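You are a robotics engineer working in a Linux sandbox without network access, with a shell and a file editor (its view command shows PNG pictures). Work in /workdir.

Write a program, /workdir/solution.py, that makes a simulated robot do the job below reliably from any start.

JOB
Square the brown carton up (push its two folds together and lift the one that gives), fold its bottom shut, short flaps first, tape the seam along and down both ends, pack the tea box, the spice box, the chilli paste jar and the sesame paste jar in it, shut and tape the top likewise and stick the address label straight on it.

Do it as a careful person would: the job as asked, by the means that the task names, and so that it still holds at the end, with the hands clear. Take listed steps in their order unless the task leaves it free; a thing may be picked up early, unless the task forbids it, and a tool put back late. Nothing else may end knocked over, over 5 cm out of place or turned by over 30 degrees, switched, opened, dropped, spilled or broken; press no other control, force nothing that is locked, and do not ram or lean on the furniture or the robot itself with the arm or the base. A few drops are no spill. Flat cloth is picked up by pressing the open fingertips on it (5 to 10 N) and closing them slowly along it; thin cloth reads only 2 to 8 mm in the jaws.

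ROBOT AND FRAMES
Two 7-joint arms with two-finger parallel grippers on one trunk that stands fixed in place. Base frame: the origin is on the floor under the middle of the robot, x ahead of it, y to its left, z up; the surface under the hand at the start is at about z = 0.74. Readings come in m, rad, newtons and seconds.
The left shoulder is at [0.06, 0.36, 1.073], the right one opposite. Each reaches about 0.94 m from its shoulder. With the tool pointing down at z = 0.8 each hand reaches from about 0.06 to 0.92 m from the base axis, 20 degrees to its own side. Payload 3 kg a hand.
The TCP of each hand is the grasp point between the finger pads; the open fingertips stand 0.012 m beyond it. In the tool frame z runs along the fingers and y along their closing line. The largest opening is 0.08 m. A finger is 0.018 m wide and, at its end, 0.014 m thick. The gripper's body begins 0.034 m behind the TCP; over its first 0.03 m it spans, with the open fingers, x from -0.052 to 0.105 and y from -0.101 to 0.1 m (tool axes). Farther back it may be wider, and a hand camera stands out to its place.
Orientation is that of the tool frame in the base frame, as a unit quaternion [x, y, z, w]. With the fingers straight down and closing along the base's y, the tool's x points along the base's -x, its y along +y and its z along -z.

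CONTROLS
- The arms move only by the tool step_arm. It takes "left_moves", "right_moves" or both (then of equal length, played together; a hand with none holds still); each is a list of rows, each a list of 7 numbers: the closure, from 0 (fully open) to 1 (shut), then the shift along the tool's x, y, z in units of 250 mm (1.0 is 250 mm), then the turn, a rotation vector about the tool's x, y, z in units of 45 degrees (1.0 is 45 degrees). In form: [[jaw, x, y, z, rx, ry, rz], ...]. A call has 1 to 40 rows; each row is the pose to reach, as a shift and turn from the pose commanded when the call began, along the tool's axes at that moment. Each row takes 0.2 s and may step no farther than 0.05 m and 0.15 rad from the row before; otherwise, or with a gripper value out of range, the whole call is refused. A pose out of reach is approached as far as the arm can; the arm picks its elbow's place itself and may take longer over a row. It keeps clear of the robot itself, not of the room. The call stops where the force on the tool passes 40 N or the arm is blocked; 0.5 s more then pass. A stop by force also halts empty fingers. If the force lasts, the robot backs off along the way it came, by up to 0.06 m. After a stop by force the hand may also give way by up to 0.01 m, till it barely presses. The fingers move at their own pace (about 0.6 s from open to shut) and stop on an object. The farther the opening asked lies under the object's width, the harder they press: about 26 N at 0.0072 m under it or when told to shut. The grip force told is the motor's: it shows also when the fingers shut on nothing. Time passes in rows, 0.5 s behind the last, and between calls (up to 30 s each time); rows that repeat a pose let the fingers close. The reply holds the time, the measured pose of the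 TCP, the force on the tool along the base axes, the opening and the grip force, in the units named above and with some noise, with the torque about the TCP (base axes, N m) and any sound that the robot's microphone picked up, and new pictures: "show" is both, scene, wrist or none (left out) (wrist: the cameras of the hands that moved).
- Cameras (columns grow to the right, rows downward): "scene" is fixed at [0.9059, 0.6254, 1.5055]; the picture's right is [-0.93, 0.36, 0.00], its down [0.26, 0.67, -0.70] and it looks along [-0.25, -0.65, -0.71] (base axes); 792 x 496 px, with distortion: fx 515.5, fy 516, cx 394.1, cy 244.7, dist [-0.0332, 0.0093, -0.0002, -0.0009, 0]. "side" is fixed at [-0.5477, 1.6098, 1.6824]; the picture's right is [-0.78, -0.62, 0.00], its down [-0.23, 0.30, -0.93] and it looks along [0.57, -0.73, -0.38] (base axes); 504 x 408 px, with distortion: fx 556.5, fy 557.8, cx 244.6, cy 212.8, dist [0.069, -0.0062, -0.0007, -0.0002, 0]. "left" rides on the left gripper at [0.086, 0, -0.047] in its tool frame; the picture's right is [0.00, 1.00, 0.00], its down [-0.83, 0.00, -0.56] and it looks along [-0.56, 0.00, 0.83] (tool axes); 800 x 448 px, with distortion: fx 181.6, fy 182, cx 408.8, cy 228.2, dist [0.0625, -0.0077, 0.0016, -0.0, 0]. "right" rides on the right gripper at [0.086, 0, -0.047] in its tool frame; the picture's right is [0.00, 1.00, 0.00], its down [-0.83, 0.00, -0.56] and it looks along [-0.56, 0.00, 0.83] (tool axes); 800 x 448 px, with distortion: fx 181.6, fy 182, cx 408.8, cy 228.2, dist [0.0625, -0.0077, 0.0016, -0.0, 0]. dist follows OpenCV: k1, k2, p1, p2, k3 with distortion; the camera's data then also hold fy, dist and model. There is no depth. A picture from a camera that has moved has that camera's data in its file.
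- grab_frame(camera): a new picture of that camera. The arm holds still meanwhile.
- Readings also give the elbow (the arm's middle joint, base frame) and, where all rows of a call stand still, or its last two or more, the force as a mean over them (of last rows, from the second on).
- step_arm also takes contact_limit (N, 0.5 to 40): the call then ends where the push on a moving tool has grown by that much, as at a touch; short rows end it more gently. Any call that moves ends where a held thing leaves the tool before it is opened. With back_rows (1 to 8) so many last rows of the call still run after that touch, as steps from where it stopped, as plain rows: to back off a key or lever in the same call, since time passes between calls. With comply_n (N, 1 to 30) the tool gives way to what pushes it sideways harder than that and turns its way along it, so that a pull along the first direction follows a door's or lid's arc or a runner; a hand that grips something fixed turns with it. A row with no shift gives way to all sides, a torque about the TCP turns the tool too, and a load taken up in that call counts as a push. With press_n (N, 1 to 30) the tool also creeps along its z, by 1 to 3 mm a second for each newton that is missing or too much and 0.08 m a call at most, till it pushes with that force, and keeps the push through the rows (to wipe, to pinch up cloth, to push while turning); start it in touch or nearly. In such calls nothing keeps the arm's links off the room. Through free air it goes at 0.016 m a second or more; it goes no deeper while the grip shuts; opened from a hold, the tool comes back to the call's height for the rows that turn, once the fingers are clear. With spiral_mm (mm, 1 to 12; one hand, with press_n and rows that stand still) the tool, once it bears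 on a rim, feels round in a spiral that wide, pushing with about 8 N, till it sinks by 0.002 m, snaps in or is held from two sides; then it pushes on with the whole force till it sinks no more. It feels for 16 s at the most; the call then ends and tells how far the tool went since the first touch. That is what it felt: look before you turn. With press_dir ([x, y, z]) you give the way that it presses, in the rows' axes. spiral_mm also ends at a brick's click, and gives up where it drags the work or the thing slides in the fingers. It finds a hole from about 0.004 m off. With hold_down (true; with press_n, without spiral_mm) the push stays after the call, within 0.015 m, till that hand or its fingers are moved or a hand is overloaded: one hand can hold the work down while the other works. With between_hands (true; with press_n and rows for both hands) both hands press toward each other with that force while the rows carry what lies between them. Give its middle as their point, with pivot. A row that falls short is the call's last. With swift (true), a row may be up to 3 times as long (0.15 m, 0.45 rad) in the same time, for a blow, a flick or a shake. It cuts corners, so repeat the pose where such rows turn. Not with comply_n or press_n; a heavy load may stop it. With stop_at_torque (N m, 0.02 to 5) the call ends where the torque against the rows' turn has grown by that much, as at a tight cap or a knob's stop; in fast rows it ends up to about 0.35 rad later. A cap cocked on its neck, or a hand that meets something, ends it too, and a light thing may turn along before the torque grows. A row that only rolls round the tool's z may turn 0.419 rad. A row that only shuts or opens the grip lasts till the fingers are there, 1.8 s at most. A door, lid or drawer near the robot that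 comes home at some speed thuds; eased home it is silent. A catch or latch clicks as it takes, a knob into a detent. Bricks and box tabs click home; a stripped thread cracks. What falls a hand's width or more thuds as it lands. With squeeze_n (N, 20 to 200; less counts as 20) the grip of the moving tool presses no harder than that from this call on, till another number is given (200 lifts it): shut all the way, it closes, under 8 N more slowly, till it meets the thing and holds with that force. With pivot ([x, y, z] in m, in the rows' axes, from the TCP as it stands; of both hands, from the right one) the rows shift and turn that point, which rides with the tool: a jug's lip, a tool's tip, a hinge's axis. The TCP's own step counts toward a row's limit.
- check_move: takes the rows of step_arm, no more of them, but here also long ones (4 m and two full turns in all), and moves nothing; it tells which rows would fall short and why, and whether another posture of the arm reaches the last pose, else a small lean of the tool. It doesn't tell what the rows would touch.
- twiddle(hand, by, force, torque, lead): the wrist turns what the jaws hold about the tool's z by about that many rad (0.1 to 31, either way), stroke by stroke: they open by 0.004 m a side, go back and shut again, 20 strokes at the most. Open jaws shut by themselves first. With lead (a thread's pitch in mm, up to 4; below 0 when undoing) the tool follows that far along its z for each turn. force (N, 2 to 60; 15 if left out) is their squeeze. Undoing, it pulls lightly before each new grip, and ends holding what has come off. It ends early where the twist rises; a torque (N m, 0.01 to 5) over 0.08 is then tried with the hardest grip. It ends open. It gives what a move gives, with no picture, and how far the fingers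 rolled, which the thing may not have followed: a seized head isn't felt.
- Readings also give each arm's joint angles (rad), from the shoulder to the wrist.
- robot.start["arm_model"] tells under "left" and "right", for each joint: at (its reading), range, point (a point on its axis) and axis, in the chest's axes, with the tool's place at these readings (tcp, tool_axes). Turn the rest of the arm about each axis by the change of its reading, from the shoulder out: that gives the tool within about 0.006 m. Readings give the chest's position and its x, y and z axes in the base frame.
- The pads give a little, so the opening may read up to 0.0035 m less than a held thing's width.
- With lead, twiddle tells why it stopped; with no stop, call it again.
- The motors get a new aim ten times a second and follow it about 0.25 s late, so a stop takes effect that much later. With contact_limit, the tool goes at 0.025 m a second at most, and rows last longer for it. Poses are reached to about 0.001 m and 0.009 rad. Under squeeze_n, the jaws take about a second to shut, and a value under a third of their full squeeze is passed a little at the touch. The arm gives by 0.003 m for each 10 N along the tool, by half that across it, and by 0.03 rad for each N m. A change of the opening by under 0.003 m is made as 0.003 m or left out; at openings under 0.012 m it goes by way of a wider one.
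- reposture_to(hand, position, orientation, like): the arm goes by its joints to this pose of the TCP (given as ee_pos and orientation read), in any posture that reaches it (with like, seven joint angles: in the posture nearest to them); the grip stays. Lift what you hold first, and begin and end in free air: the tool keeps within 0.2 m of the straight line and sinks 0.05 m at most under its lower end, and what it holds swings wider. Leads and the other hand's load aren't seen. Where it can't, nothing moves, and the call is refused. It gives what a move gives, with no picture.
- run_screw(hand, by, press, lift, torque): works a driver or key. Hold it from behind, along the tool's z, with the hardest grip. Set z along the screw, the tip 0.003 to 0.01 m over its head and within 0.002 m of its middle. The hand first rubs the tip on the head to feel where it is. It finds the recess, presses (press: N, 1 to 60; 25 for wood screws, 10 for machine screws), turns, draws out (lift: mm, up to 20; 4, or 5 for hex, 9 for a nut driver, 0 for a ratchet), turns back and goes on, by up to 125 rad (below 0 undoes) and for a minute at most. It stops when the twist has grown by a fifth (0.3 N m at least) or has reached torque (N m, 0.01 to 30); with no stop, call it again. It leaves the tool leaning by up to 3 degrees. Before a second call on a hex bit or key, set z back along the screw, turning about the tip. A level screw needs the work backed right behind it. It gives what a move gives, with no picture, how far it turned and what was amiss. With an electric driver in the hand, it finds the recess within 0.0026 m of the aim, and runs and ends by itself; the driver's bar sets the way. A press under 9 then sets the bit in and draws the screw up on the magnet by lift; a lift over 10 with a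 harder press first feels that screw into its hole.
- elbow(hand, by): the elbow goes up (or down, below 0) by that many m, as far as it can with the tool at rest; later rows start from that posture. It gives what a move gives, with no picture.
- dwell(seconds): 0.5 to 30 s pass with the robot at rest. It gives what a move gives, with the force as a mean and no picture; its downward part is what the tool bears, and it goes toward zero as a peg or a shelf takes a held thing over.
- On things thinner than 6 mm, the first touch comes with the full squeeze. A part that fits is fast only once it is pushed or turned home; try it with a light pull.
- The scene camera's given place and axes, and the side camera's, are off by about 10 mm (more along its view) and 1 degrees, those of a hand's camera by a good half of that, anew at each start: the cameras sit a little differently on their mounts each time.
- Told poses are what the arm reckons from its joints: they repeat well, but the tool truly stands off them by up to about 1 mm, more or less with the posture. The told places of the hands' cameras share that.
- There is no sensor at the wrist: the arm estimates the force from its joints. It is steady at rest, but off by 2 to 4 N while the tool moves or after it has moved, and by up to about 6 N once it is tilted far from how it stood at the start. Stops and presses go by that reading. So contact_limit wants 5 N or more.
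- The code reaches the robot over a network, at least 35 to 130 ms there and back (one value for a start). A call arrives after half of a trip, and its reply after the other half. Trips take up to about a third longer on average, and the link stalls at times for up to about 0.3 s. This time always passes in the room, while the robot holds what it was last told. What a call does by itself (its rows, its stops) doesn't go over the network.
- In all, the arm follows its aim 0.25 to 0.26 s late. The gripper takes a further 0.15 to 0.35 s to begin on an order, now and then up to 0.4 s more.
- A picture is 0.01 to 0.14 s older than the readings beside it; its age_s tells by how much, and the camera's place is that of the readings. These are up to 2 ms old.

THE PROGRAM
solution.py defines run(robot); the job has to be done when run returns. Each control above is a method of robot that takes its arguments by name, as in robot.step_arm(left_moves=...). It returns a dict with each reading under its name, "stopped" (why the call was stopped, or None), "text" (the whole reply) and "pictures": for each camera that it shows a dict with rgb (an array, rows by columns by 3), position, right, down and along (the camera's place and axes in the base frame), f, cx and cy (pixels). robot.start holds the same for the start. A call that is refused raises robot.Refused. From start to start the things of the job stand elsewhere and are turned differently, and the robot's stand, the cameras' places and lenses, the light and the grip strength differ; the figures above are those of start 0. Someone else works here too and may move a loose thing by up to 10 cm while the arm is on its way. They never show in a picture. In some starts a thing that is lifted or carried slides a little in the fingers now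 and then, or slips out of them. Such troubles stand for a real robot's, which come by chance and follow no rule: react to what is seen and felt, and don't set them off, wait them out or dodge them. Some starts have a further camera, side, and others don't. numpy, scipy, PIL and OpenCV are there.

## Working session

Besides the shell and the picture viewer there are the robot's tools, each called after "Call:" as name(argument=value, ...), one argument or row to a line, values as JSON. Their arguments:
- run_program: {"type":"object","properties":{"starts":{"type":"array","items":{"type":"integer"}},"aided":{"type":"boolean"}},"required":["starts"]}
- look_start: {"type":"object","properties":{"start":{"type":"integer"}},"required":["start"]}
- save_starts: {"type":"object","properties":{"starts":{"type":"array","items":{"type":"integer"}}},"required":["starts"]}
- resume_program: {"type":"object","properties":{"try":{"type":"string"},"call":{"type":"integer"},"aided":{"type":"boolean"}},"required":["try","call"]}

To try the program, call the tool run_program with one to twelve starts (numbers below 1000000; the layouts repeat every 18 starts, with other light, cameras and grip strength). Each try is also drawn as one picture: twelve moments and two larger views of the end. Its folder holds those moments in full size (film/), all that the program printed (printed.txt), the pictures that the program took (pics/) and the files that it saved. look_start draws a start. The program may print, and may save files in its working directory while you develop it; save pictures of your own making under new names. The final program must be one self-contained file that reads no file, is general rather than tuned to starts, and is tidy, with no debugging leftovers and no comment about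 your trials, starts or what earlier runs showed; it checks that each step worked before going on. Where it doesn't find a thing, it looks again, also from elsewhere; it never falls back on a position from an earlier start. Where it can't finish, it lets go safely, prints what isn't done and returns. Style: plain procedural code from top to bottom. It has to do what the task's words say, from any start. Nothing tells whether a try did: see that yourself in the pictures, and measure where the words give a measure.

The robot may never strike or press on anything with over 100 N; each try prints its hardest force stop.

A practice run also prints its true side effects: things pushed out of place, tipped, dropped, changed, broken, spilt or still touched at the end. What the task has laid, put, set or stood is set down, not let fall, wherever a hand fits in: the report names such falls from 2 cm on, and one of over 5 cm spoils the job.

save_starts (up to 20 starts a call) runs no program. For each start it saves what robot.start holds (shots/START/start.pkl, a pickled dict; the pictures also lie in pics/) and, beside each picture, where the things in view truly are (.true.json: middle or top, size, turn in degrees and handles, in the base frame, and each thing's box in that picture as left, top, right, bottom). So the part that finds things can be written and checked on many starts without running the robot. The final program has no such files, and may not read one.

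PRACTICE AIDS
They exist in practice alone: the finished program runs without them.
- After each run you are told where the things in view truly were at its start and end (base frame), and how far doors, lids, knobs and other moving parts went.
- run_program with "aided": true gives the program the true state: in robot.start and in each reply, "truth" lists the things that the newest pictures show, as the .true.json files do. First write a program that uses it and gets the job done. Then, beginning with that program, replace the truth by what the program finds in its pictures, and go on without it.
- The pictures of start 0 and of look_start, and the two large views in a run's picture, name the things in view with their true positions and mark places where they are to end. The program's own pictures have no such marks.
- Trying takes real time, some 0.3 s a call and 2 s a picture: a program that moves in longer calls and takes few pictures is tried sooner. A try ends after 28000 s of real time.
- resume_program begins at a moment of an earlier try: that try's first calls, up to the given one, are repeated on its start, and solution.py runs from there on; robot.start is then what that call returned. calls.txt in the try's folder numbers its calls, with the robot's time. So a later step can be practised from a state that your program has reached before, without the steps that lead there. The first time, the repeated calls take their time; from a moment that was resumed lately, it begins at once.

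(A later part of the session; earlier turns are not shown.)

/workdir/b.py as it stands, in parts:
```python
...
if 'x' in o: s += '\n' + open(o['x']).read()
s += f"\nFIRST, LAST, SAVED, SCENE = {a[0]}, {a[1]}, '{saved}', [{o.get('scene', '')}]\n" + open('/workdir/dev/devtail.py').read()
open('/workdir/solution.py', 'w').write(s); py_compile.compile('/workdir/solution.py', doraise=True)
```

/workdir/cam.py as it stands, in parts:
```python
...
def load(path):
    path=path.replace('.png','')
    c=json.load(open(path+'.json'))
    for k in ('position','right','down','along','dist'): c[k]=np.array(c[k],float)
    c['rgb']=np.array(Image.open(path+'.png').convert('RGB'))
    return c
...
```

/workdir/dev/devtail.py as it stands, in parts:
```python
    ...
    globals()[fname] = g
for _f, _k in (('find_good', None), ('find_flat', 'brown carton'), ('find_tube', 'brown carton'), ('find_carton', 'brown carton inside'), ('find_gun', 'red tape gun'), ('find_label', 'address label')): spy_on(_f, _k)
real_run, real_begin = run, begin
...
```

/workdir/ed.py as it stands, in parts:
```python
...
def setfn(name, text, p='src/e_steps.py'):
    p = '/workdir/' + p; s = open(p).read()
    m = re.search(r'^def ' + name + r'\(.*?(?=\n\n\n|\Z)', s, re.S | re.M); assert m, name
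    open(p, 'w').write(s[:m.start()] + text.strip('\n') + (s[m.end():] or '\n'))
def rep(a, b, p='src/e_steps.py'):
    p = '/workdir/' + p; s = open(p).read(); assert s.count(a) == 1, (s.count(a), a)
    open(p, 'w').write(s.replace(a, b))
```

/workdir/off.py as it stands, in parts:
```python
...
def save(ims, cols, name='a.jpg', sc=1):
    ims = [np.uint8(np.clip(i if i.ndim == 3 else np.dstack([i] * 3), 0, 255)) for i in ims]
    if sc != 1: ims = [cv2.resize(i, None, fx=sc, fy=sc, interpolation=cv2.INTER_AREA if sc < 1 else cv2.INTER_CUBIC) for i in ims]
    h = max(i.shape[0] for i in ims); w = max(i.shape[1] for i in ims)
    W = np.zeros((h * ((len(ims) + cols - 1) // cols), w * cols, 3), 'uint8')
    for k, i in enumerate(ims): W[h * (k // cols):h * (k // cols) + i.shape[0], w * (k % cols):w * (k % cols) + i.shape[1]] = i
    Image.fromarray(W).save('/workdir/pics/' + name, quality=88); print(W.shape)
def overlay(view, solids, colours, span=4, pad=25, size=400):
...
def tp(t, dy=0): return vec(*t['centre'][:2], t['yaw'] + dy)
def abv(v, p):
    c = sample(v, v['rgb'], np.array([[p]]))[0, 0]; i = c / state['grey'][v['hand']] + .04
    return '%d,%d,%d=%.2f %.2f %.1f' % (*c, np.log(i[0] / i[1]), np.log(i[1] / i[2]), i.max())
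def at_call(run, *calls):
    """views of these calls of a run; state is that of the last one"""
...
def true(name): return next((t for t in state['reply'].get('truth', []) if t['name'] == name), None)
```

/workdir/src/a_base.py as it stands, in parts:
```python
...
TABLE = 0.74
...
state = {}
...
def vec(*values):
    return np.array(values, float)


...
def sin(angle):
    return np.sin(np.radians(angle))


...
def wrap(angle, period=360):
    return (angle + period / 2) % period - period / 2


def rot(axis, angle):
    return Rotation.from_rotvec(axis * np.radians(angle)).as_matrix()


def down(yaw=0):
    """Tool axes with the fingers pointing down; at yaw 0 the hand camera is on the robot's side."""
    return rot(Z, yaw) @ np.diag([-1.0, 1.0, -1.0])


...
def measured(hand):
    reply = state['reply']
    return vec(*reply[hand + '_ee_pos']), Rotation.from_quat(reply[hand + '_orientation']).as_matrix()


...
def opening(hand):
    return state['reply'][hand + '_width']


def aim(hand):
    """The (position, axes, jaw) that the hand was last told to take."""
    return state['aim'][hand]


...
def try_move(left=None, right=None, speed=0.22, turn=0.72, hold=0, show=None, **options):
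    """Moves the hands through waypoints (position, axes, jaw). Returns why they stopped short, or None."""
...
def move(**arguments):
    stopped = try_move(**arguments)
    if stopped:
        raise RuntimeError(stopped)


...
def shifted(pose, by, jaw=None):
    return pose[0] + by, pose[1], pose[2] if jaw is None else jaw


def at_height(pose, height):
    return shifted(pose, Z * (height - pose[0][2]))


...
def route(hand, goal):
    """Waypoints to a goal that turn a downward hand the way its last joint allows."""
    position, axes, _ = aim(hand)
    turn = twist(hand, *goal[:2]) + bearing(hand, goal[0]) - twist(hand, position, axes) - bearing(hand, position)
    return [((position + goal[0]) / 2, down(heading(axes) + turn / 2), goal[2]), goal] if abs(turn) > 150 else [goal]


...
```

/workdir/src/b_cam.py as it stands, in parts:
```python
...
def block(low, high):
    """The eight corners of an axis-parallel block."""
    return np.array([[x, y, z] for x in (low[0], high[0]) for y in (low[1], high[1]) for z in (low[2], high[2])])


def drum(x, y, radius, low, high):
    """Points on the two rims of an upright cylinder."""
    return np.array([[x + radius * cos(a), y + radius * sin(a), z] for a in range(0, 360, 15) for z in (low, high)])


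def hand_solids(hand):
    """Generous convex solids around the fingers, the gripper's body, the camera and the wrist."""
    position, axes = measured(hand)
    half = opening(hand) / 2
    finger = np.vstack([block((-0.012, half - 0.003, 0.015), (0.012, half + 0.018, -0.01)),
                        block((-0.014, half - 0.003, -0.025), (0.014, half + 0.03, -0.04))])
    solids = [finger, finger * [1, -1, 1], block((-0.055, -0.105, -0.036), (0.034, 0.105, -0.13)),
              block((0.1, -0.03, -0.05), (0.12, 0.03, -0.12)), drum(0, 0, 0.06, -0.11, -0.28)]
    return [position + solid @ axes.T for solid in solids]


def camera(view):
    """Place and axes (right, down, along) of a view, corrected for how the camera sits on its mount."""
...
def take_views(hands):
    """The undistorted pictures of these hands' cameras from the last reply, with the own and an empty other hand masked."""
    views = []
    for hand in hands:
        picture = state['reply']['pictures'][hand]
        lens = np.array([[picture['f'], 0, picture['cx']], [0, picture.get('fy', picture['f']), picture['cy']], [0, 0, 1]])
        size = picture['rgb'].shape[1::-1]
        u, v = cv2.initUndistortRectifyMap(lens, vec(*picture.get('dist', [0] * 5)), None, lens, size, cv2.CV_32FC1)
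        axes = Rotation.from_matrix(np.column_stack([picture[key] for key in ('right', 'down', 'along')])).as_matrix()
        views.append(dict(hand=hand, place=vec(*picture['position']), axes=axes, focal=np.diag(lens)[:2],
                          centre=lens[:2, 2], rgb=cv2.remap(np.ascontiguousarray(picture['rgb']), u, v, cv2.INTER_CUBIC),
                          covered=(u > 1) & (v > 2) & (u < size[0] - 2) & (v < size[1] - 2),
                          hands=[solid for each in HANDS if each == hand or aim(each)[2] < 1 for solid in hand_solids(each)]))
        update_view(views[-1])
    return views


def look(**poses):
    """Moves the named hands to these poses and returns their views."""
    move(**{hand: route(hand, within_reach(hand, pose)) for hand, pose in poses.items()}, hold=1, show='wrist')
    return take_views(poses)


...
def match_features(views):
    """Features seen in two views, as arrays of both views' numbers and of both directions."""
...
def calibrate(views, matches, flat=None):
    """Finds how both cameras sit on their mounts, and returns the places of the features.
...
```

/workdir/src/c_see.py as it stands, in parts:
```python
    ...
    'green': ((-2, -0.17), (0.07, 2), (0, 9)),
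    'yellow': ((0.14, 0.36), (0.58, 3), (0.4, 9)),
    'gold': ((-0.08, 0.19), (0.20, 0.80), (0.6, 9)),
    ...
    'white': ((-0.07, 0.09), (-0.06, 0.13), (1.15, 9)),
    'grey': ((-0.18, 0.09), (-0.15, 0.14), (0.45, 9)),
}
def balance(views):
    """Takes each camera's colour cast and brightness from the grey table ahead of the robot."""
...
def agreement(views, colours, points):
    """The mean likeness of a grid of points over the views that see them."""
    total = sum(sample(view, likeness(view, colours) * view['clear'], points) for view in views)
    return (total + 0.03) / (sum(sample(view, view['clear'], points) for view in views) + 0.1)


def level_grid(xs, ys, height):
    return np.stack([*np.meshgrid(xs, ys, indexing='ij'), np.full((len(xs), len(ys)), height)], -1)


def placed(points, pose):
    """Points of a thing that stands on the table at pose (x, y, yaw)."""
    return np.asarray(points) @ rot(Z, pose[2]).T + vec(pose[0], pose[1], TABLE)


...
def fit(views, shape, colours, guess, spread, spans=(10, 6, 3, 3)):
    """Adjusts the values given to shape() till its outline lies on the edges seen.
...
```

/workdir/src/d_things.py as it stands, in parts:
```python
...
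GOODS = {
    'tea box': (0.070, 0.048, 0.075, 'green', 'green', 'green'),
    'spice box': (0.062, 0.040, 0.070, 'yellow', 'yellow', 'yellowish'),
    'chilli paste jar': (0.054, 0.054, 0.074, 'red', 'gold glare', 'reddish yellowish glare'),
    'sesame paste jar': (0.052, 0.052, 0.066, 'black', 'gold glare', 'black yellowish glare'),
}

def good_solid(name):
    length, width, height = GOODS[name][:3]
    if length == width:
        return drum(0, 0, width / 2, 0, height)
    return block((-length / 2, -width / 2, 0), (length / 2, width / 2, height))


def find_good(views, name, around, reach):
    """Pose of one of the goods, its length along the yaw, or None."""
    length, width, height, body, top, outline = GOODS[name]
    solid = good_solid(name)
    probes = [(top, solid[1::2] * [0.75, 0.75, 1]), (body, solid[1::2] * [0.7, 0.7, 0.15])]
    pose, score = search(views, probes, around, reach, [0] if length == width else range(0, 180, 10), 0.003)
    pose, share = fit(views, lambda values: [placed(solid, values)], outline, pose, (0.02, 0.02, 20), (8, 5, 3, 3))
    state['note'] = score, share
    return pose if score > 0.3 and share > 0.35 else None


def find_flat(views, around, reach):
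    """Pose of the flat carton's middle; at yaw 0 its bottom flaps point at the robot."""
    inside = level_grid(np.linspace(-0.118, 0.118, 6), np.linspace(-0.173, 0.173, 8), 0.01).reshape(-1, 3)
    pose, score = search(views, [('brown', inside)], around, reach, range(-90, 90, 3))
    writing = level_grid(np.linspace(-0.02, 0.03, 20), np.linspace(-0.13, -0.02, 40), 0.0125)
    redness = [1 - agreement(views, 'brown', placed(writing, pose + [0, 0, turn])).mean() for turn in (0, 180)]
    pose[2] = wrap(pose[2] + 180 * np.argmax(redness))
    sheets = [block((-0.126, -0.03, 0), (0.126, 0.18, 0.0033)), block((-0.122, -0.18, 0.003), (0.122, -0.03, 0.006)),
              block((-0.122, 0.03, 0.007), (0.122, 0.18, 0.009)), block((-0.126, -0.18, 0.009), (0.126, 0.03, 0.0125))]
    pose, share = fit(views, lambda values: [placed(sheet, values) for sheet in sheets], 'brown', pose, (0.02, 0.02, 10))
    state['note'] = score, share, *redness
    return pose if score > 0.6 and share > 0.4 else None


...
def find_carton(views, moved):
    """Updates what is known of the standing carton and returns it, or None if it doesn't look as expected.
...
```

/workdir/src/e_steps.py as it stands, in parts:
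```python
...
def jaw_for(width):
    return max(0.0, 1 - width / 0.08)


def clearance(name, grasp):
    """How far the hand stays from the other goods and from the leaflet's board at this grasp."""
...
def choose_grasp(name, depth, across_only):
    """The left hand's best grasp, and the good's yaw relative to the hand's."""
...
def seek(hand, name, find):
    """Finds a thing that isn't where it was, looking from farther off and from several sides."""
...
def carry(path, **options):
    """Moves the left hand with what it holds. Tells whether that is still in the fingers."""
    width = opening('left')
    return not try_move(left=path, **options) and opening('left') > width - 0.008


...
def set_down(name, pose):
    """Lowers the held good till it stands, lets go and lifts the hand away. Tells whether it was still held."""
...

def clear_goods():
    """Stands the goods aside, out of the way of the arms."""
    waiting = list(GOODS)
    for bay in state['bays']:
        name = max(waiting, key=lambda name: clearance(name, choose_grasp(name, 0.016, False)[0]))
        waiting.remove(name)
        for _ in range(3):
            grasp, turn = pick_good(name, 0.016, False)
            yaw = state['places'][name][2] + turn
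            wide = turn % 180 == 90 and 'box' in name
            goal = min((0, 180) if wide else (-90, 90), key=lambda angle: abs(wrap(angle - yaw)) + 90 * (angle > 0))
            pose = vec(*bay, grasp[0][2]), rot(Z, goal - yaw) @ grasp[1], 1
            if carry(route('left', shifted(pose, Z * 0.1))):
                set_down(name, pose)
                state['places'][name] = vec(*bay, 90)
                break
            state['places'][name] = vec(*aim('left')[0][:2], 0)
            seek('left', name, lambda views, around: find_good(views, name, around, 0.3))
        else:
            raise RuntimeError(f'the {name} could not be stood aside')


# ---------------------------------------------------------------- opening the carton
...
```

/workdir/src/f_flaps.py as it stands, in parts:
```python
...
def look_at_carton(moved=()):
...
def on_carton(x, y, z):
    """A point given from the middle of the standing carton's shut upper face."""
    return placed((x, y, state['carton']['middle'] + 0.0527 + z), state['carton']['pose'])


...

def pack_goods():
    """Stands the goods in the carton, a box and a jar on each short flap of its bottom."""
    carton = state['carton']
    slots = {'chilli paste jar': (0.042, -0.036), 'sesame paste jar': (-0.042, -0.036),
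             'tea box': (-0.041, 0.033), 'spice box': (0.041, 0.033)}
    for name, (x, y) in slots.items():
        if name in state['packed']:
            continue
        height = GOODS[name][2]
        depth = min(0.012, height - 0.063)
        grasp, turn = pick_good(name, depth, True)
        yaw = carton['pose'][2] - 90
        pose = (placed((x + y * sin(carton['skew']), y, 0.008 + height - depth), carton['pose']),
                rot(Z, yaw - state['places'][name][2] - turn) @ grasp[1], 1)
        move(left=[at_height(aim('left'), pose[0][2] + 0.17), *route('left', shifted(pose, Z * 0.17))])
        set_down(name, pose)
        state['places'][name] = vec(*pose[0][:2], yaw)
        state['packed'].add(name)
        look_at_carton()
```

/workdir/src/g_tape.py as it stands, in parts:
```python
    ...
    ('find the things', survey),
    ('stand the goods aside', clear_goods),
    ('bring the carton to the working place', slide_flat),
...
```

View /workdir/pics/a.jpg

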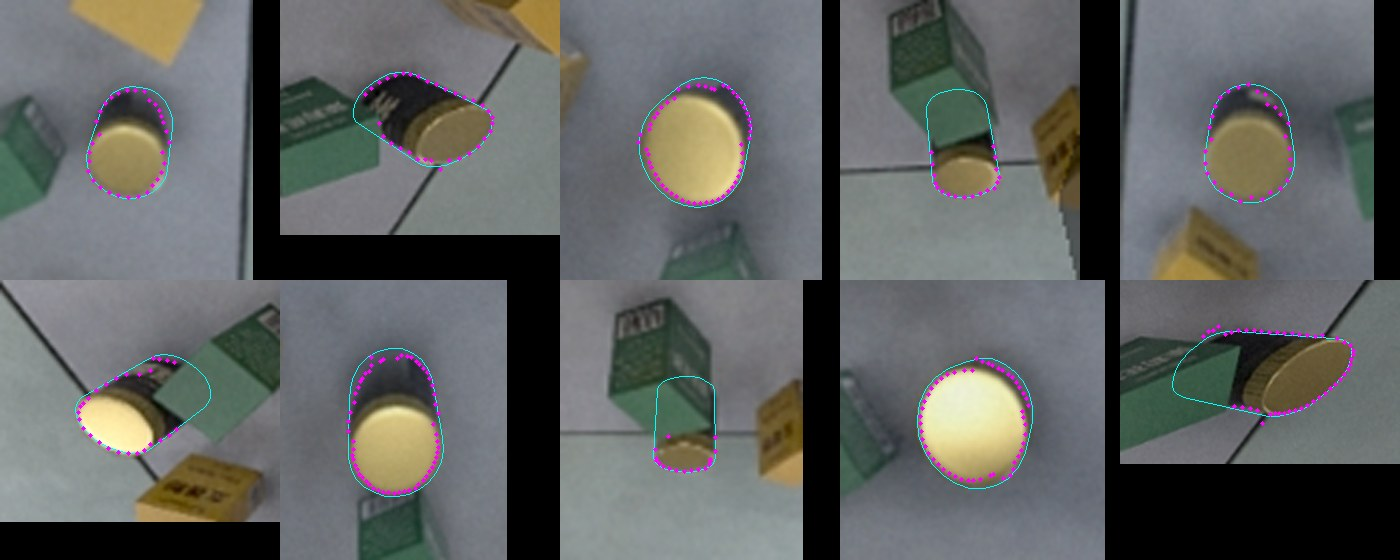

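```bash
cd /workdir && cat > t1.py <<'EOF'
exec(open('off.py').read())
ims=[]
for n in (198,199,201):
    v,=at_call('049_start29', n); t=true('spice box'); s=placed(good_solid('spice box'),tp(t))
    ims.append(overlay(v,[s],'yellowish',size=330,pad=50))
    print(abv(v,vec(*t['centre'][:2],.81)), [abv(v,vec(t['centre'][0]+dx,t['centre'][1]+dy,.74)) for dx,dy in ((.09,0),(-.05,0),(0,.08),(0,-.08))])
print(state['grey'])
for n in (242,231):
  for v in at_call('049_start29', n)[:2 if n==242 else 1]:
    ims.append(overlay(v,[placed(block((-.1,-.07,0),(.1,.07,.1)),state['carton']['pose'])],'black',size=330,pad=5))
save(ims,3)
EOF
python3 t1.py
```

```text
186,152,40=0.18 1.23 1.9 ['163,187,198=-0.16 -0.09 2.2', '120,140,142=-0.17 -0.05 1.6', '148,170,178=-0.16 -0.08 1.9', '181,148,42=0.18 1.15 1.9']
225,193,96=0.13 0.64 2.3 ['171,194,205=-0.14 -0.09 2.2', '134,149,150=-0.12 -0.04 1.7', '160,182,189=-0.15 -0.07 2.1', '151,169,172=-0.13 -0.05 1.9']
226,191,89=0.14 0.70 2.3 ['171,194,204=-0.15 -0.09 2.2', '144,160,161=-0.12 -0.04 1.8', '162,184,191=-0.15 -0.07 2.1', '154,173,177=-0.13 -0.06 1.9']
{'left': array([99.1087, 97.    , 93.4074]), 'right': array([103.519 ,  94.    ,  85.8261])}
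(660, 990, 3)
```

View /workdir/pics/a.jpg

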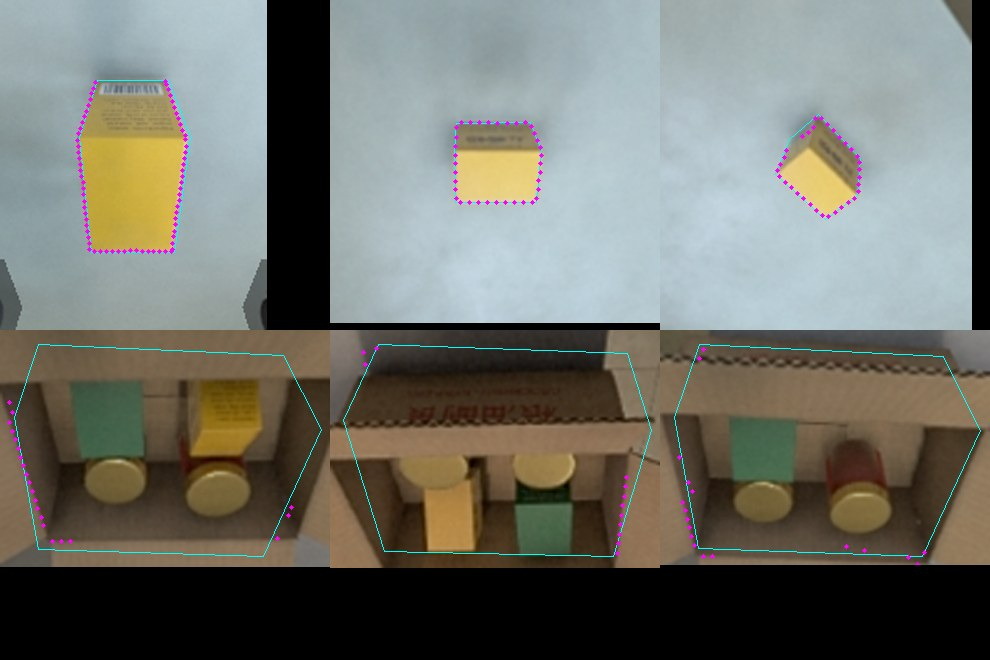

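```bash
cd /workdir && cat ed.py && nproc && cat > t2.py <<'EOF'
from ed import *
setfn('search', '''def candidates(views, probes, around, reach, yaws, step=0.004):
    """Yields the poses within reach at which every probe (colours, points of the thing) shows its colours.

    Each comes with its score, the best first.
    """
    margin = int(max(np.linalg.norm(points[:, :2], axis=1).max() for _, points in probes) / step) + 2
    xs, ys = (around[i] + step * np.arange(-int(reach / step) - margin, int(reach / step) + margin + 1) for i in (0, 1))
    layers = {(colours, height): agreement(views, colours, level_grid(xs, ys, TABLE + height))
              for colours, points in probes for height in set(points[:, 2].round(3))}
    size, scores = len(xs) - 2 * margin, []
    for yaw in yaws:
        score = 1
        for colours, points in probes:
            cells = np.rint(points @ rot(Z, yaw).T / step).astype(int) + margin
            score = score * sum(layers[colours, height][i:i + size, j:j + size]
                                for (i, j, _), height in zip(cells, points[:, 2].round(3))) / len(points)
        scores.append(cv2.GaussianBlur(score, (0, 0), 1) ** (1 / len(probes)))
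    scores = np.array(scores)
    for _ in range(4):
        k, i, j = np.unravel_index(scores.argmax(), scores.shape)
        yield vec(xs[i + margin], ys[j + margin], yaws[k]), scores[k, i, j]
        scores[:, max(0, i - 8):i + 9, max(0, j - 8):j + 9] = 0


def search(*arguments):
    return next(candidates(*arguments))
''', 'src/c_see.py')
setfn('find_good', '''def find_good(views, name, around, reach):
    """Pose of one of the goods, its length along the yaw, or None."""
    length, width, height, body, top, outline = GOODS[name]
    solid = good_solid(name)
    probes = [(top, np.vstack([solid[1::2] * [scale, scale, 1] for scale in (0.6, 0.9)])), (body, solid[1::2] * [0.7, 0.7, 0.25])]
    for pose, score in candidates(views, probes, around, reach, [0] if length == width else range(0, 180, 10), 0.003):
        pose, share = fit(views, lambda values: [placed(solid, values)], outline, pose, (0.02, 0.02, 20),
                          (8, 5, 3, 3) if reach > 0.05 else (16, 8, 5, 3, 3))
        state['note'] = score, share
        if score > 0.3 and share > 0.5:
            return pose
    return None
''', 'src/d_things.py')
rep("'yellow': ((0.14, 0.36)", "'yellow': ((0.08, 0.36)", 'src/c_see.py')
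EOF
python3 t2.py; cat > goods.py <<'EOF'
exec(open('off.py').read())
import re
from multiprocessing import Pool
cv2.setNumThreads(1)
def one(d):
    run=os.path.basename(d); out=[]
    try: R=pickle.load(open(d+'/replies.pkl','rb')); L=open(d+'/log.txt').read().split('\n')
    except Exception: return out
    n=None; step=None; seen=set()
    for l in L:
        if l.startswith('=== '): step=l.split()[1]
        if m:=re.match(r'\[(\d+)\]',l): n=int(m[1])
        if m:=re.match(r'  \* good (\w+ (?:box|paste jar)) .* true (\S+) y(\S+) t(\d+)',l):
            name=m[1]; tr=vec(*map(float,m[2].split(',')))/1000
            try:
                if step=='0':
                    if name in seen: continue
                    if not seen:
                        views=at_call(run,*sorted(R)[:5]); ms=match_features(views); calibrate(views,ms); balance(views); calibrate(views,ms,find_flat(views,(0.62,-0.05),.35))
                    seen.add(name); kind='S'; p=find_good(views,name,(0.65,0.1),.45)
                else:
                    views=at_call(run,n); close=measured('left')[0][2]<.9; kind='C' if close else 'F'
                    around=state['places'][name]
                    if close and np.linalg.norm((around-tr)[:2])>.03: kind='M'
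                    p=find_good(views,name,around,.03 if close else .3)
            except Exception as e: out.append((run,n,name,'E',0,0,0,0)); continue
            err=-1 if p is None else np.linalg.norm((p-tr)[:2])*1000
            out.append((run,n,name,kind,err,0 if p is None or 'jar' in name else wrap(p[2]-float(m[3]),180),*state['note']))
    return out
if __name__=='__main__':
    ds=[d for d in sorted(glob.glob('runs/*')) if os.path.basename(d)>=sys.argv[1]]
    res=sum(Pool(4).map(one,ds,1),[])
    for kind in 'SCFME':
        for name in GOODS:
            a=np.array([r[4:] for r in res if r[2]==name and r[3]==kind],float)
            if len(a): print(kind,name,len(a),'none',(a[:,0]<0).sum(),'err %.1f %.1f'%(np.median(a[:,0]),a[:,0].max()),'yaw %.1f'%abs(a[:,1]).max(),'score %.2f share %.2f'%(a[:,2].min(),a[:,3].min()))
    for r in res:
        if r[3] in 'SCF' and (r[4]<0 or r[4]>4 or r[7]<.56) or r[3]=='M' and r[4]>4: print(r[:4],np.round(r[4:],2))
EOF
time python3 goods.py 030
```

```text
import re
def setfn(name, text, p='src/e_steps.py'):
    p = '/workdir/' + p; s = open(p).read()
    m = re.search(r'^def ' + name + r'\(.*?(?=\n\n\n|\Z)', s, re.S | re.M); assert m, name
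    open(p, 'w').write(s[:m.start()] + text.strip('\n') + (s[m.end():] or '\n'))
def rep(a, b, p='src/e_steps.py'):
    p = '/workdir/' + p; s = open(p).read(); assert s.count(a) == 1, (s.count(a), a)
    open(p, 'w').write(s.replace(a, b))
2
S tea box 14 none 0 err 0.8 1.8 yaw 0.5 score 0.70 share 0.62
S spice box 14 none 0 err 0.5 1.4 yaw 1.0 score 0.55 share 0.76
S chilli paste jar 14 none 0 err 0.9 1.3 yaw 0.0 score 0.58 share 0.76
S sesame paste jar 14 none 1 err 0.5 1.1 yaw 0.0 score 0.47 share 0.17
C tea box 19 none 0 err 0.9 1.9 yaw 0.6 score 0.77 share 0.74
C spice box 22 none 0 err 1.0 9.2 yaw 0.6 score 0.62 share 0.55
C chilli paste jar 21 none 0 err 1.0 1.5 yaw 0.0 score 0.47 share 0.65
C sesame paste jar 20 none 0 err 1.2 3.3 yaw 0.0 score 0.40 share 0.62
F tea box 1 none 0 err 1.2 1.2 yaw 0.8 score 0.88 share 0.93
F spice box 19 none 6 err 0.2 14.5 yaw 87.3 score 0.30 share 0.00
F sesame paste jar 1 none 1 err -1.0 -1.0 yaw 0.0 score 0.48 share 0.18
M tea box 1 none 1 err -1.0 -1.0 yaw 0.0 score 0.32 share 0.01
M spice box 1 none 0 err 7.3 7.3 yaw 1.8 score 0.56 share 0.67
M sesame paste jar 1 none 1 err -1.0 -1.0 yaw 0.0 score 0.05 share 0.04
('048_start18', 18, 'spice box', 'M') [7.34 1.82 0.56 0.67]
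('049_start26', 6, 'sesame paste jar', 'S') [-1.    0.    0.47  0.17]
('049_start29', 174, 'sesame paste jar', 'F') [-1.    0.    0.48  0.18]
('049_start29', 200, 'spice box', 'F') [-1.   0.   0.3  0. ]
('049_start29', 205, 'spice box', 'F') [-1.   0.   0.3  0. ]
('049_start29', 210, 'spice box', 'F') [-1.   0.   0.3  0. ]
('049_start29', 213, 'spice box', 'C') [ 9.13 -0.25  0.62  0.57]
('049_start29', 215, 'spice box', 'F') [-1.   0.   0.3  0. ]
('049_start29', 218, 'spice box', 'C') [ 9.23 -0.26  0.62  0.55]
('049_start29', 220, 'spice box', 'F') [-1.   0.   0.3  0. ]
('049_start29', 225, 'spice box', 'F') [-1.   0.   0.3  0. ]
('049_start29', 226, 'spice box', 'F') [14.48 87.28  0.53  0.53]
real	2m10.272s
user	3m56.675s
sys	0m20.193s
```

```bash
cd /workdir && cat > t1.py <<'EOF'
exec(open('off.py').read())
ims=[]
def cands(views,name,around,reach):
    length, width, height, body, top, outline = GOODS[name]; solid = good_solid(name)
    probes = [(top, np.vstack([solid[1::2] * [scale, scale, 1] for scale in (0.6, 0.9)])), (body, solid[1::2] * [0.7, 0.7, 0.25])]
    return list(candidates(views, probes, around, reach, [0] if length == width else range(0, 180, 10), 0.003))
for n,name,reach in ((174,'sesame paste jar',.3),(213,'spice box',.03),(226,'spice box',.3)):
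    v,=at_call('049_start29', n); t=true(name); c=cands([v],name,state['places'][name],reach); print(t['centre'],c)
    ims.append(overlay(v,[placed(good_solid(name),c[0][0])],GOODS[name][5],size=300,pad=40))
v,=at_call('048_start18', 18); name='spice box'; t=true(name); p=find_good([v],name,state['places'][name],.03); print(t['centre'],state['places'][name],p)
ims.append(overlay(v,[placed(good_solid(name),p)],GOODS[name][5],size=300,pad=40))
views = at_call('049_start26', 2,3,4,5,6)
m = match_features(views); calibrate(views, m); balance(views)
print(cands(views,'sesame paste jar',(.65,.1),.45))
save(ims,4)
EOF
python3 t1.py
```

```text
[0.631, 0.795, 0.773] [(array([0.492 , 0.5999, 0.    ]), np.float32(0.485726)), (array([0.489 , 0.5729, 0.    ]), np.float32(0.48189196)), (array([0.498 , 0.6269, 0.    ]), np.float32(0.48004928)), (array([0.504 , 0.6599, 0.    ]), np.float32(0.47540182))]
[0.715, 0.639, 0.775] [(array([ 0.7149,  0.6694, 90.    ]), np.float32(0.61644727)), (array([ 0.7149,  0.6394, 90.    ]), np.float32(0.5930631)), (array([ 0.7419,  0.6574, 20.    ]), np.float32(0.47228724)), (array([  0.6879,   0.6574, 160.    ]), np.float32(0.47208223))]
[0.715, 0.639, 0.775] [(array([ 0.7268,  0.6605, 40.    ]), np.float32(0.5269996)), (array([ 0.7238,  0.6305, 60.    ]), np.float32(0.42676198)), (array([0.6968, 0.6455, 0.    ]), np.float32(0.41542512)), (array([  0.6998,   0.6725, 170.    ]), np.float32(0.33434382))]
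[0.714, 0.35, 0.775] [  0.6652   0.3503 112.0068] [  0.7067   0.3511 112.8175]
[(array([ 0.215, -0.35 ,  0.   ]), np.float32(0.5258024)), (array([ 0.23 , -0.323,  0.   ]), np.float32(0.5051104)), (array([0.422, 0.199, 0.   ]), np.float32(0.4833447)), (array([0.416, 0.172, 0.   ]), np.float32(0.47111902))]
(300, 1200, 3)
```

View /workdir/pics/a.jpg

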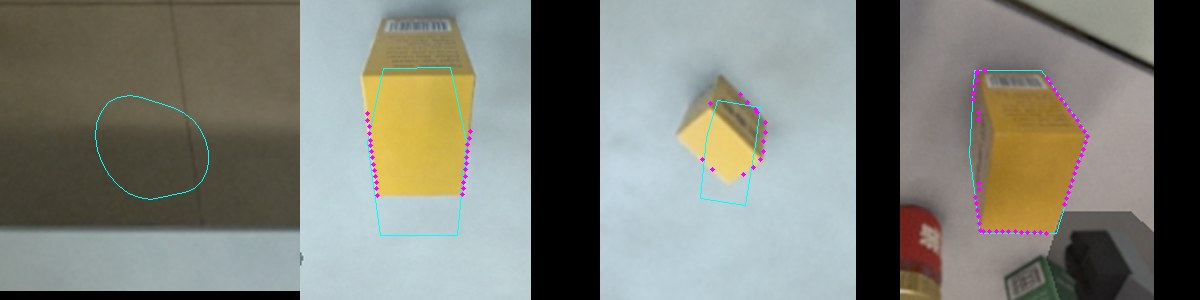

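```bash
cd /workdir && cat > t2.py <<'EOF'
from ed import *
setfn('find_good', '''def find_good(views, name, around, reach):
    """Pose of one of the goods, its length along the yaw, or None."""
    length, width, height, body, top, outline = GOODS[name]
    solid = good_solid(name)
    probes = [(top, np.vstack([solid[1::2] * [scale, scale, 1] for scale in (0.6, 0.9)])), (body, solid[1::2] * [0.7, 0.7, 0.25]),
              ('grey', drum(0, 0, 0.055, height, height)[::4])]
    for pose, score in candidates(views, probes, around, reach, [0] if length == width else range(0, 180, 10), 0.003):
        pose, share = fit(views, lambda values: [placed(solid, values)], outline, pose, (0.02, 0.02, 20),
                          (8, 5, 3, 3) if len(views) > 1 else (12, 12, 8, 5, 3, 3))
        state['note'] = score, share
        if score > 0.4 and share > 0.5:
            return pose
    return None
''', 'src/d_things.py')
rep("0.070, 'yellow', 'yellow'", "0.070, 'yellowish', 'yellow'", 'src/d_things.py')
rep("'grey': ((-0.18,", "'grey': ((-0.23,", 'src/c_see.py')
EOF
python3 t2.py; sed -i 's/Pool(4)/Pool(2)/; s/\.03 if close else/.05 if close else/' goods.py; time python3 goods.py 030
```

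```text
S tea box 14 none 0 err 0.8 1.8 yaw 0.5 score 0.65 share 0.62
S spice box 14 none 0 err 0.5 1.4 yaw 1.0 score 0.67 share 0.76
S chilli paste jar 14 none 0 err 0.8 1.3 yaw 0.0 score 0.56 share 0.76
S sesame paste jar 14 none 0 err 0.5 1.1 yaw 0.0 score 0.55 share 0.74
C tea box 19 none 0 err 0.9 1.9 yaw 0.6 score 0.73 share 0.74
C spice box 22 none 0 err 1.0 1.7 yaw 0.6 score 0.74 share 0.70
C chilli paste jar 21 none 0 err 1.0 1.5 yaw 0.0 score 0.53 share 0.66
C sesame paste jar 20 none 0 err 1.3 2.9 yaw 0.0 score 0.51 share 0.60
F tea box 1 none 0 err 1.2 1.2 yaw 0.8 score 0.82 share 0.93
F spice box 19 none 6 err 0.2 0.8 yaw 1.4 score 0.39 share 0.37
F sesame paste jar 1 none 0 err 0.6 0.6 yaw 0.0 score 0.57 share 0.97
M tea box 1 none 0 err 6.1 6.1 yaw 0.1 score 0.82 share 0.89
M spice box 1 none 0 err 7.3 7.3 yaw 1.8 score 0.74 share 0.67
M sesame paste jar 1 none 1 err -1.0 -1.0 yaw 0.0 score 0.19 share 0.69
('036_start19', 148, 'tea box', 'M') [ 6.07 -0.09  0.82  0.89]
('048_start18', 18, 'spice box', 'M') [7.33 1.84 0.74 0.67]
('049_start29', 200, 'spice box', 'F') [-1.    0.    0.41  0.46]
('049_start29', 205, 'spice box', 'F') [-1.    0.    0.4   0.49]
('049_start29', 210, 'spice box', 'F') [-1.    0.    0.39  0.49]
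('049_start29', 215, 'spice box', 'F') [-1.    0.    0.39  0.46]
('049_start29', 220, 'spice box', 'F') [-1.    0.    0.39  0.44]
('049_start29', 225, 'spice box', 'F') [-1.    0.    0.4   0.37]
real	2m6.195s
user	3m44.743s
sys	0m14.982s
```

```bash
cd /workdir && cat > t2.py <<'EOF'
from ed import *
rep("""    return [position + solid @ axes.T for solid in solids]


def camera""", """    if hand == 'left' and aim(hand)[2] == 1:
        solids.append(block((-0.04, -half - 0.004, -0.02), (0.04, half + 0.004, 0.07)))
    return [position + solid @ axes.T for solid in solids]


def camera""", 'src/b_cam.py')
rep("the gripper's body, the camera and the wrist.", "the gripper's body, the camera, the wrist and a held good.", 'src/b_cam.py')
rep("if each == hand or aim(each)[2] < 1 for", "if each in (hand, 'left') or aim(each)[2] < 1\n                                 for", 'src/b_cam.py')
rep("with the own and an empty other hand masked.", "with the hands masked.", 'src/b_cam.py')
rep('''def find_flat(''', '''def find_packed(views, name, around, reach):
    """Pose of a good that stands upright in the carton, by its top, or None."""
    length, width, _, _, colours, _ = GOODS[name]
    top = good_solid(name)[1::2] + Z * FLOOR
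    for pose, score in candidates(views, [(colours, top * [0.85, 0.85, 1])], around, reach, range(0, 180, 10), 0.003):
        pose, share = fit(views, lambda values: [placed(top, values)], colours, pose, (0.01, 0.01, 10), (8, 5, 3, 3))
        state['note'] = score, share
        if score > 0.6 and share > 0.5 and all(np.linalg.norm((pose - state['places'][other])[:2]) > 0.03 for other in state['packed']):
            return pose
    return None


def find_flat(''', 'src/d_things.py')
rep("length, width, _, _, colours, _ = GOODS[name]", "colours = GOODS[name][4]", 'src/d_things.py')
rep('''}


def good_solid''', '''}
FLOOR = 0.008


def good_solid''', 'src/d_things.py')
setfn('pick_good', '''def lift_good(grasp, span):
    """Grips what is span wide at this grasp and lifts it. Tells whether that worked."""
    move(left=route('left', at_height(grasp, max(TABLE + 0.11, grasp[0][2] + 0.05))))
    if not try_move(left=grasp, speed=0.06):
        try_move(left=shifted(grasp, 0, 1), hold=3, squeeze_n=20)
    if abs(opening('left') - span) < 0.007 and carry(shifted(grasp, Z * 0.1, 1), speed=0.1):
        return True
    move(left=[(None, None, grasp[2])] * 4 + [at_height(grasp, TABLE + 0.17)])
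    return False


def pick_good(name, depth, across_only):
    """Takes a good with the left hand, once a close look shows it at rest. Returns the grasp and the good's turn in it."""
    for _ in range(8):
        grasp, _ = choose_grasp(name, depth, across_only)
        around = state['places'][name]
        move(left=route('left', at_height(shifted(grasp, 0, 0), max(aim('left')[0][2] - 0.05, TABLE + 0.15))))
        pose = find_good(look(left=at_height(aim('left'), TABLE + 0.125)), name, around, 0.05)
        if pose is None:
            seek('left', name, lambda views, place: find_good(views, name, place, 0.3))
            continue
        state['places'][name] = pose
        grasp, turn = choose_grasp(name, depth, across_only)
        if np.linalg.norm((pose - around)[:2]) < 0.01 and lift_good(grasp, GOODS[name][0 if turn % 180 == 90 else 1]):
            return grasp, turn
    raise RuntimeError(f'the {name} does not stay in the fingers')
''')
setfn('set_down', '''def set_down(pose):
    """Lowers the held good till it stands, lets go and lifts the hand away."""
    if carry(shifted(pose, Z * 0.015), speed=0.08):
        try_move(left=pose, speed=0.025, contact_limit=7)
    jaw = jaw_for(opening('left') + 0.009)
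    move(left=[(None, None, jaw)] * 3 + [shifted(pose, Z * 0.11, jaw)], speed=0.15)
''')
setfn('clear_goods', '''def clear_goods():
    """Stands the goods aside, out of the way of the arms."""
    waiting = state.setdefault('waiting', list(GOODS))
    for _ in range(10):
        name = max(waiting, key=lambda name: clearance(name, choose_grasp(name, 0.016, False)[0]))
        bay = state['bays'][-len(waiting)]
        grasp, turn = pick_good(name, 0.016, False)
        yaw = state['places'][name][2] + turn
        wide = turn % 180 == 90 and 'box' in name
        goal = min((0, 180) if wide else (-90, 90), key=lambda angle: abs(wrap(angle - yaw)) + 90 * (angle > 0))
        pose = vec(*bay, grasp[0][2]), rot(Z, goal - yaw) @ grasp[1], 1
        if carry(route('left', shifted(pose, Z * 0.1))):
            set_down(pose)
            state['places'][name] = vec(*bay, 90)
            waiting.remove(name)
        else:
            state['places'][name] = vec(*aim('left')[0][:2], 0)
            seek('left', name, lambda views, around: find_good(views, name, around, 0.3))
        if not waiting:
            return
    raise RuntimeError('the goods could not be stood aside')
''')
setfn('pack_goods', '''# Where the goods stand in the carton: a box and a jar on each short flap of its bottom.
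SLOTS = {'chilli paste jar': (0.042, -0.036), 'sesame paste jar': (-0.042, -0.036),
         'tea box': (-0.041, 0.033), 'spice box': (0.041, 0.033)}


def pack_good(name):
    """Stands one good in its slot, and takes it anew if it is then seen elsewhere."""
    carton, (x, y), (_, width, height) = state['carton'], SLOTS[name], GOODS[name][:3]
    level = max(0.063, height - 0.012)

    def in_slot(rise=0):
        return placed((x + y * sin(carton['skew']), y, FLOOR + level + rise), carton['pose']), rot(Z, carton['pose'][2] - 90) @ axes, 1

    seen = None
    for _ in range(5):
        if seen is None:
            grasp, turn = pick_good(name, height - level, True)
            axes, held = rot(Z, -state['places'][name][2] - turn) @ grasp[1], True
        else:
            yaw = carton['pose'][2] - 90
            yaw += wrap(seen[2] - yaw, 180) * ('box' in name)
            axes, held = down(), lift_good((placed(Z * (FLOOR + level + 0.003), seen), down(yaw), jaw_for(width + 0.012)), width)
        if held and carry([at_height(aim('left'), in_slot(0.17)[0][2]), *route('left', in_slot(0.17))]):
            find_carton(look(left=aim('left'), right=aim('right')), ())
            carry(in_slot(0.15))
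            set_down(in_slot())
        state['places'][name] = vec(*aim('left')[0][:2], 0)
        views = look(left=(on_carton(0, -0.02, 0.11), down(carton['pose'][2] - 90), 0))
        look_at_carton()
        seen = find_packed(views, name, carton['pose'], 0.085)
        if seen is None:
            seek('left', name, lambda views, around: find_good(views, name, around, 0.3))
        elif np.linalg.norm(seen[:2] - in_slot()[0][:2]) < 0.012:
            state['places'][name] = seen
            state['packed'].add(name)
            return
    raise RuntimeError(f'the {name} does not stand in the carton')


def pack_goods():
    for name in SLOTS:
        if name not in state['packed']:
            pack_good(name)
''', 'src/f_flaps.py')
rep("(('find_good', None),", "(('find_good', None), ('find_packed', None),", 'dev/devtail.py')
EOF
python3 t2.py; cat > t1.py <<'EOF'
exec(open('off.py').read())
EOF
python3 t1.py; python3 b.py 0 19
```

```text
(no output)
```

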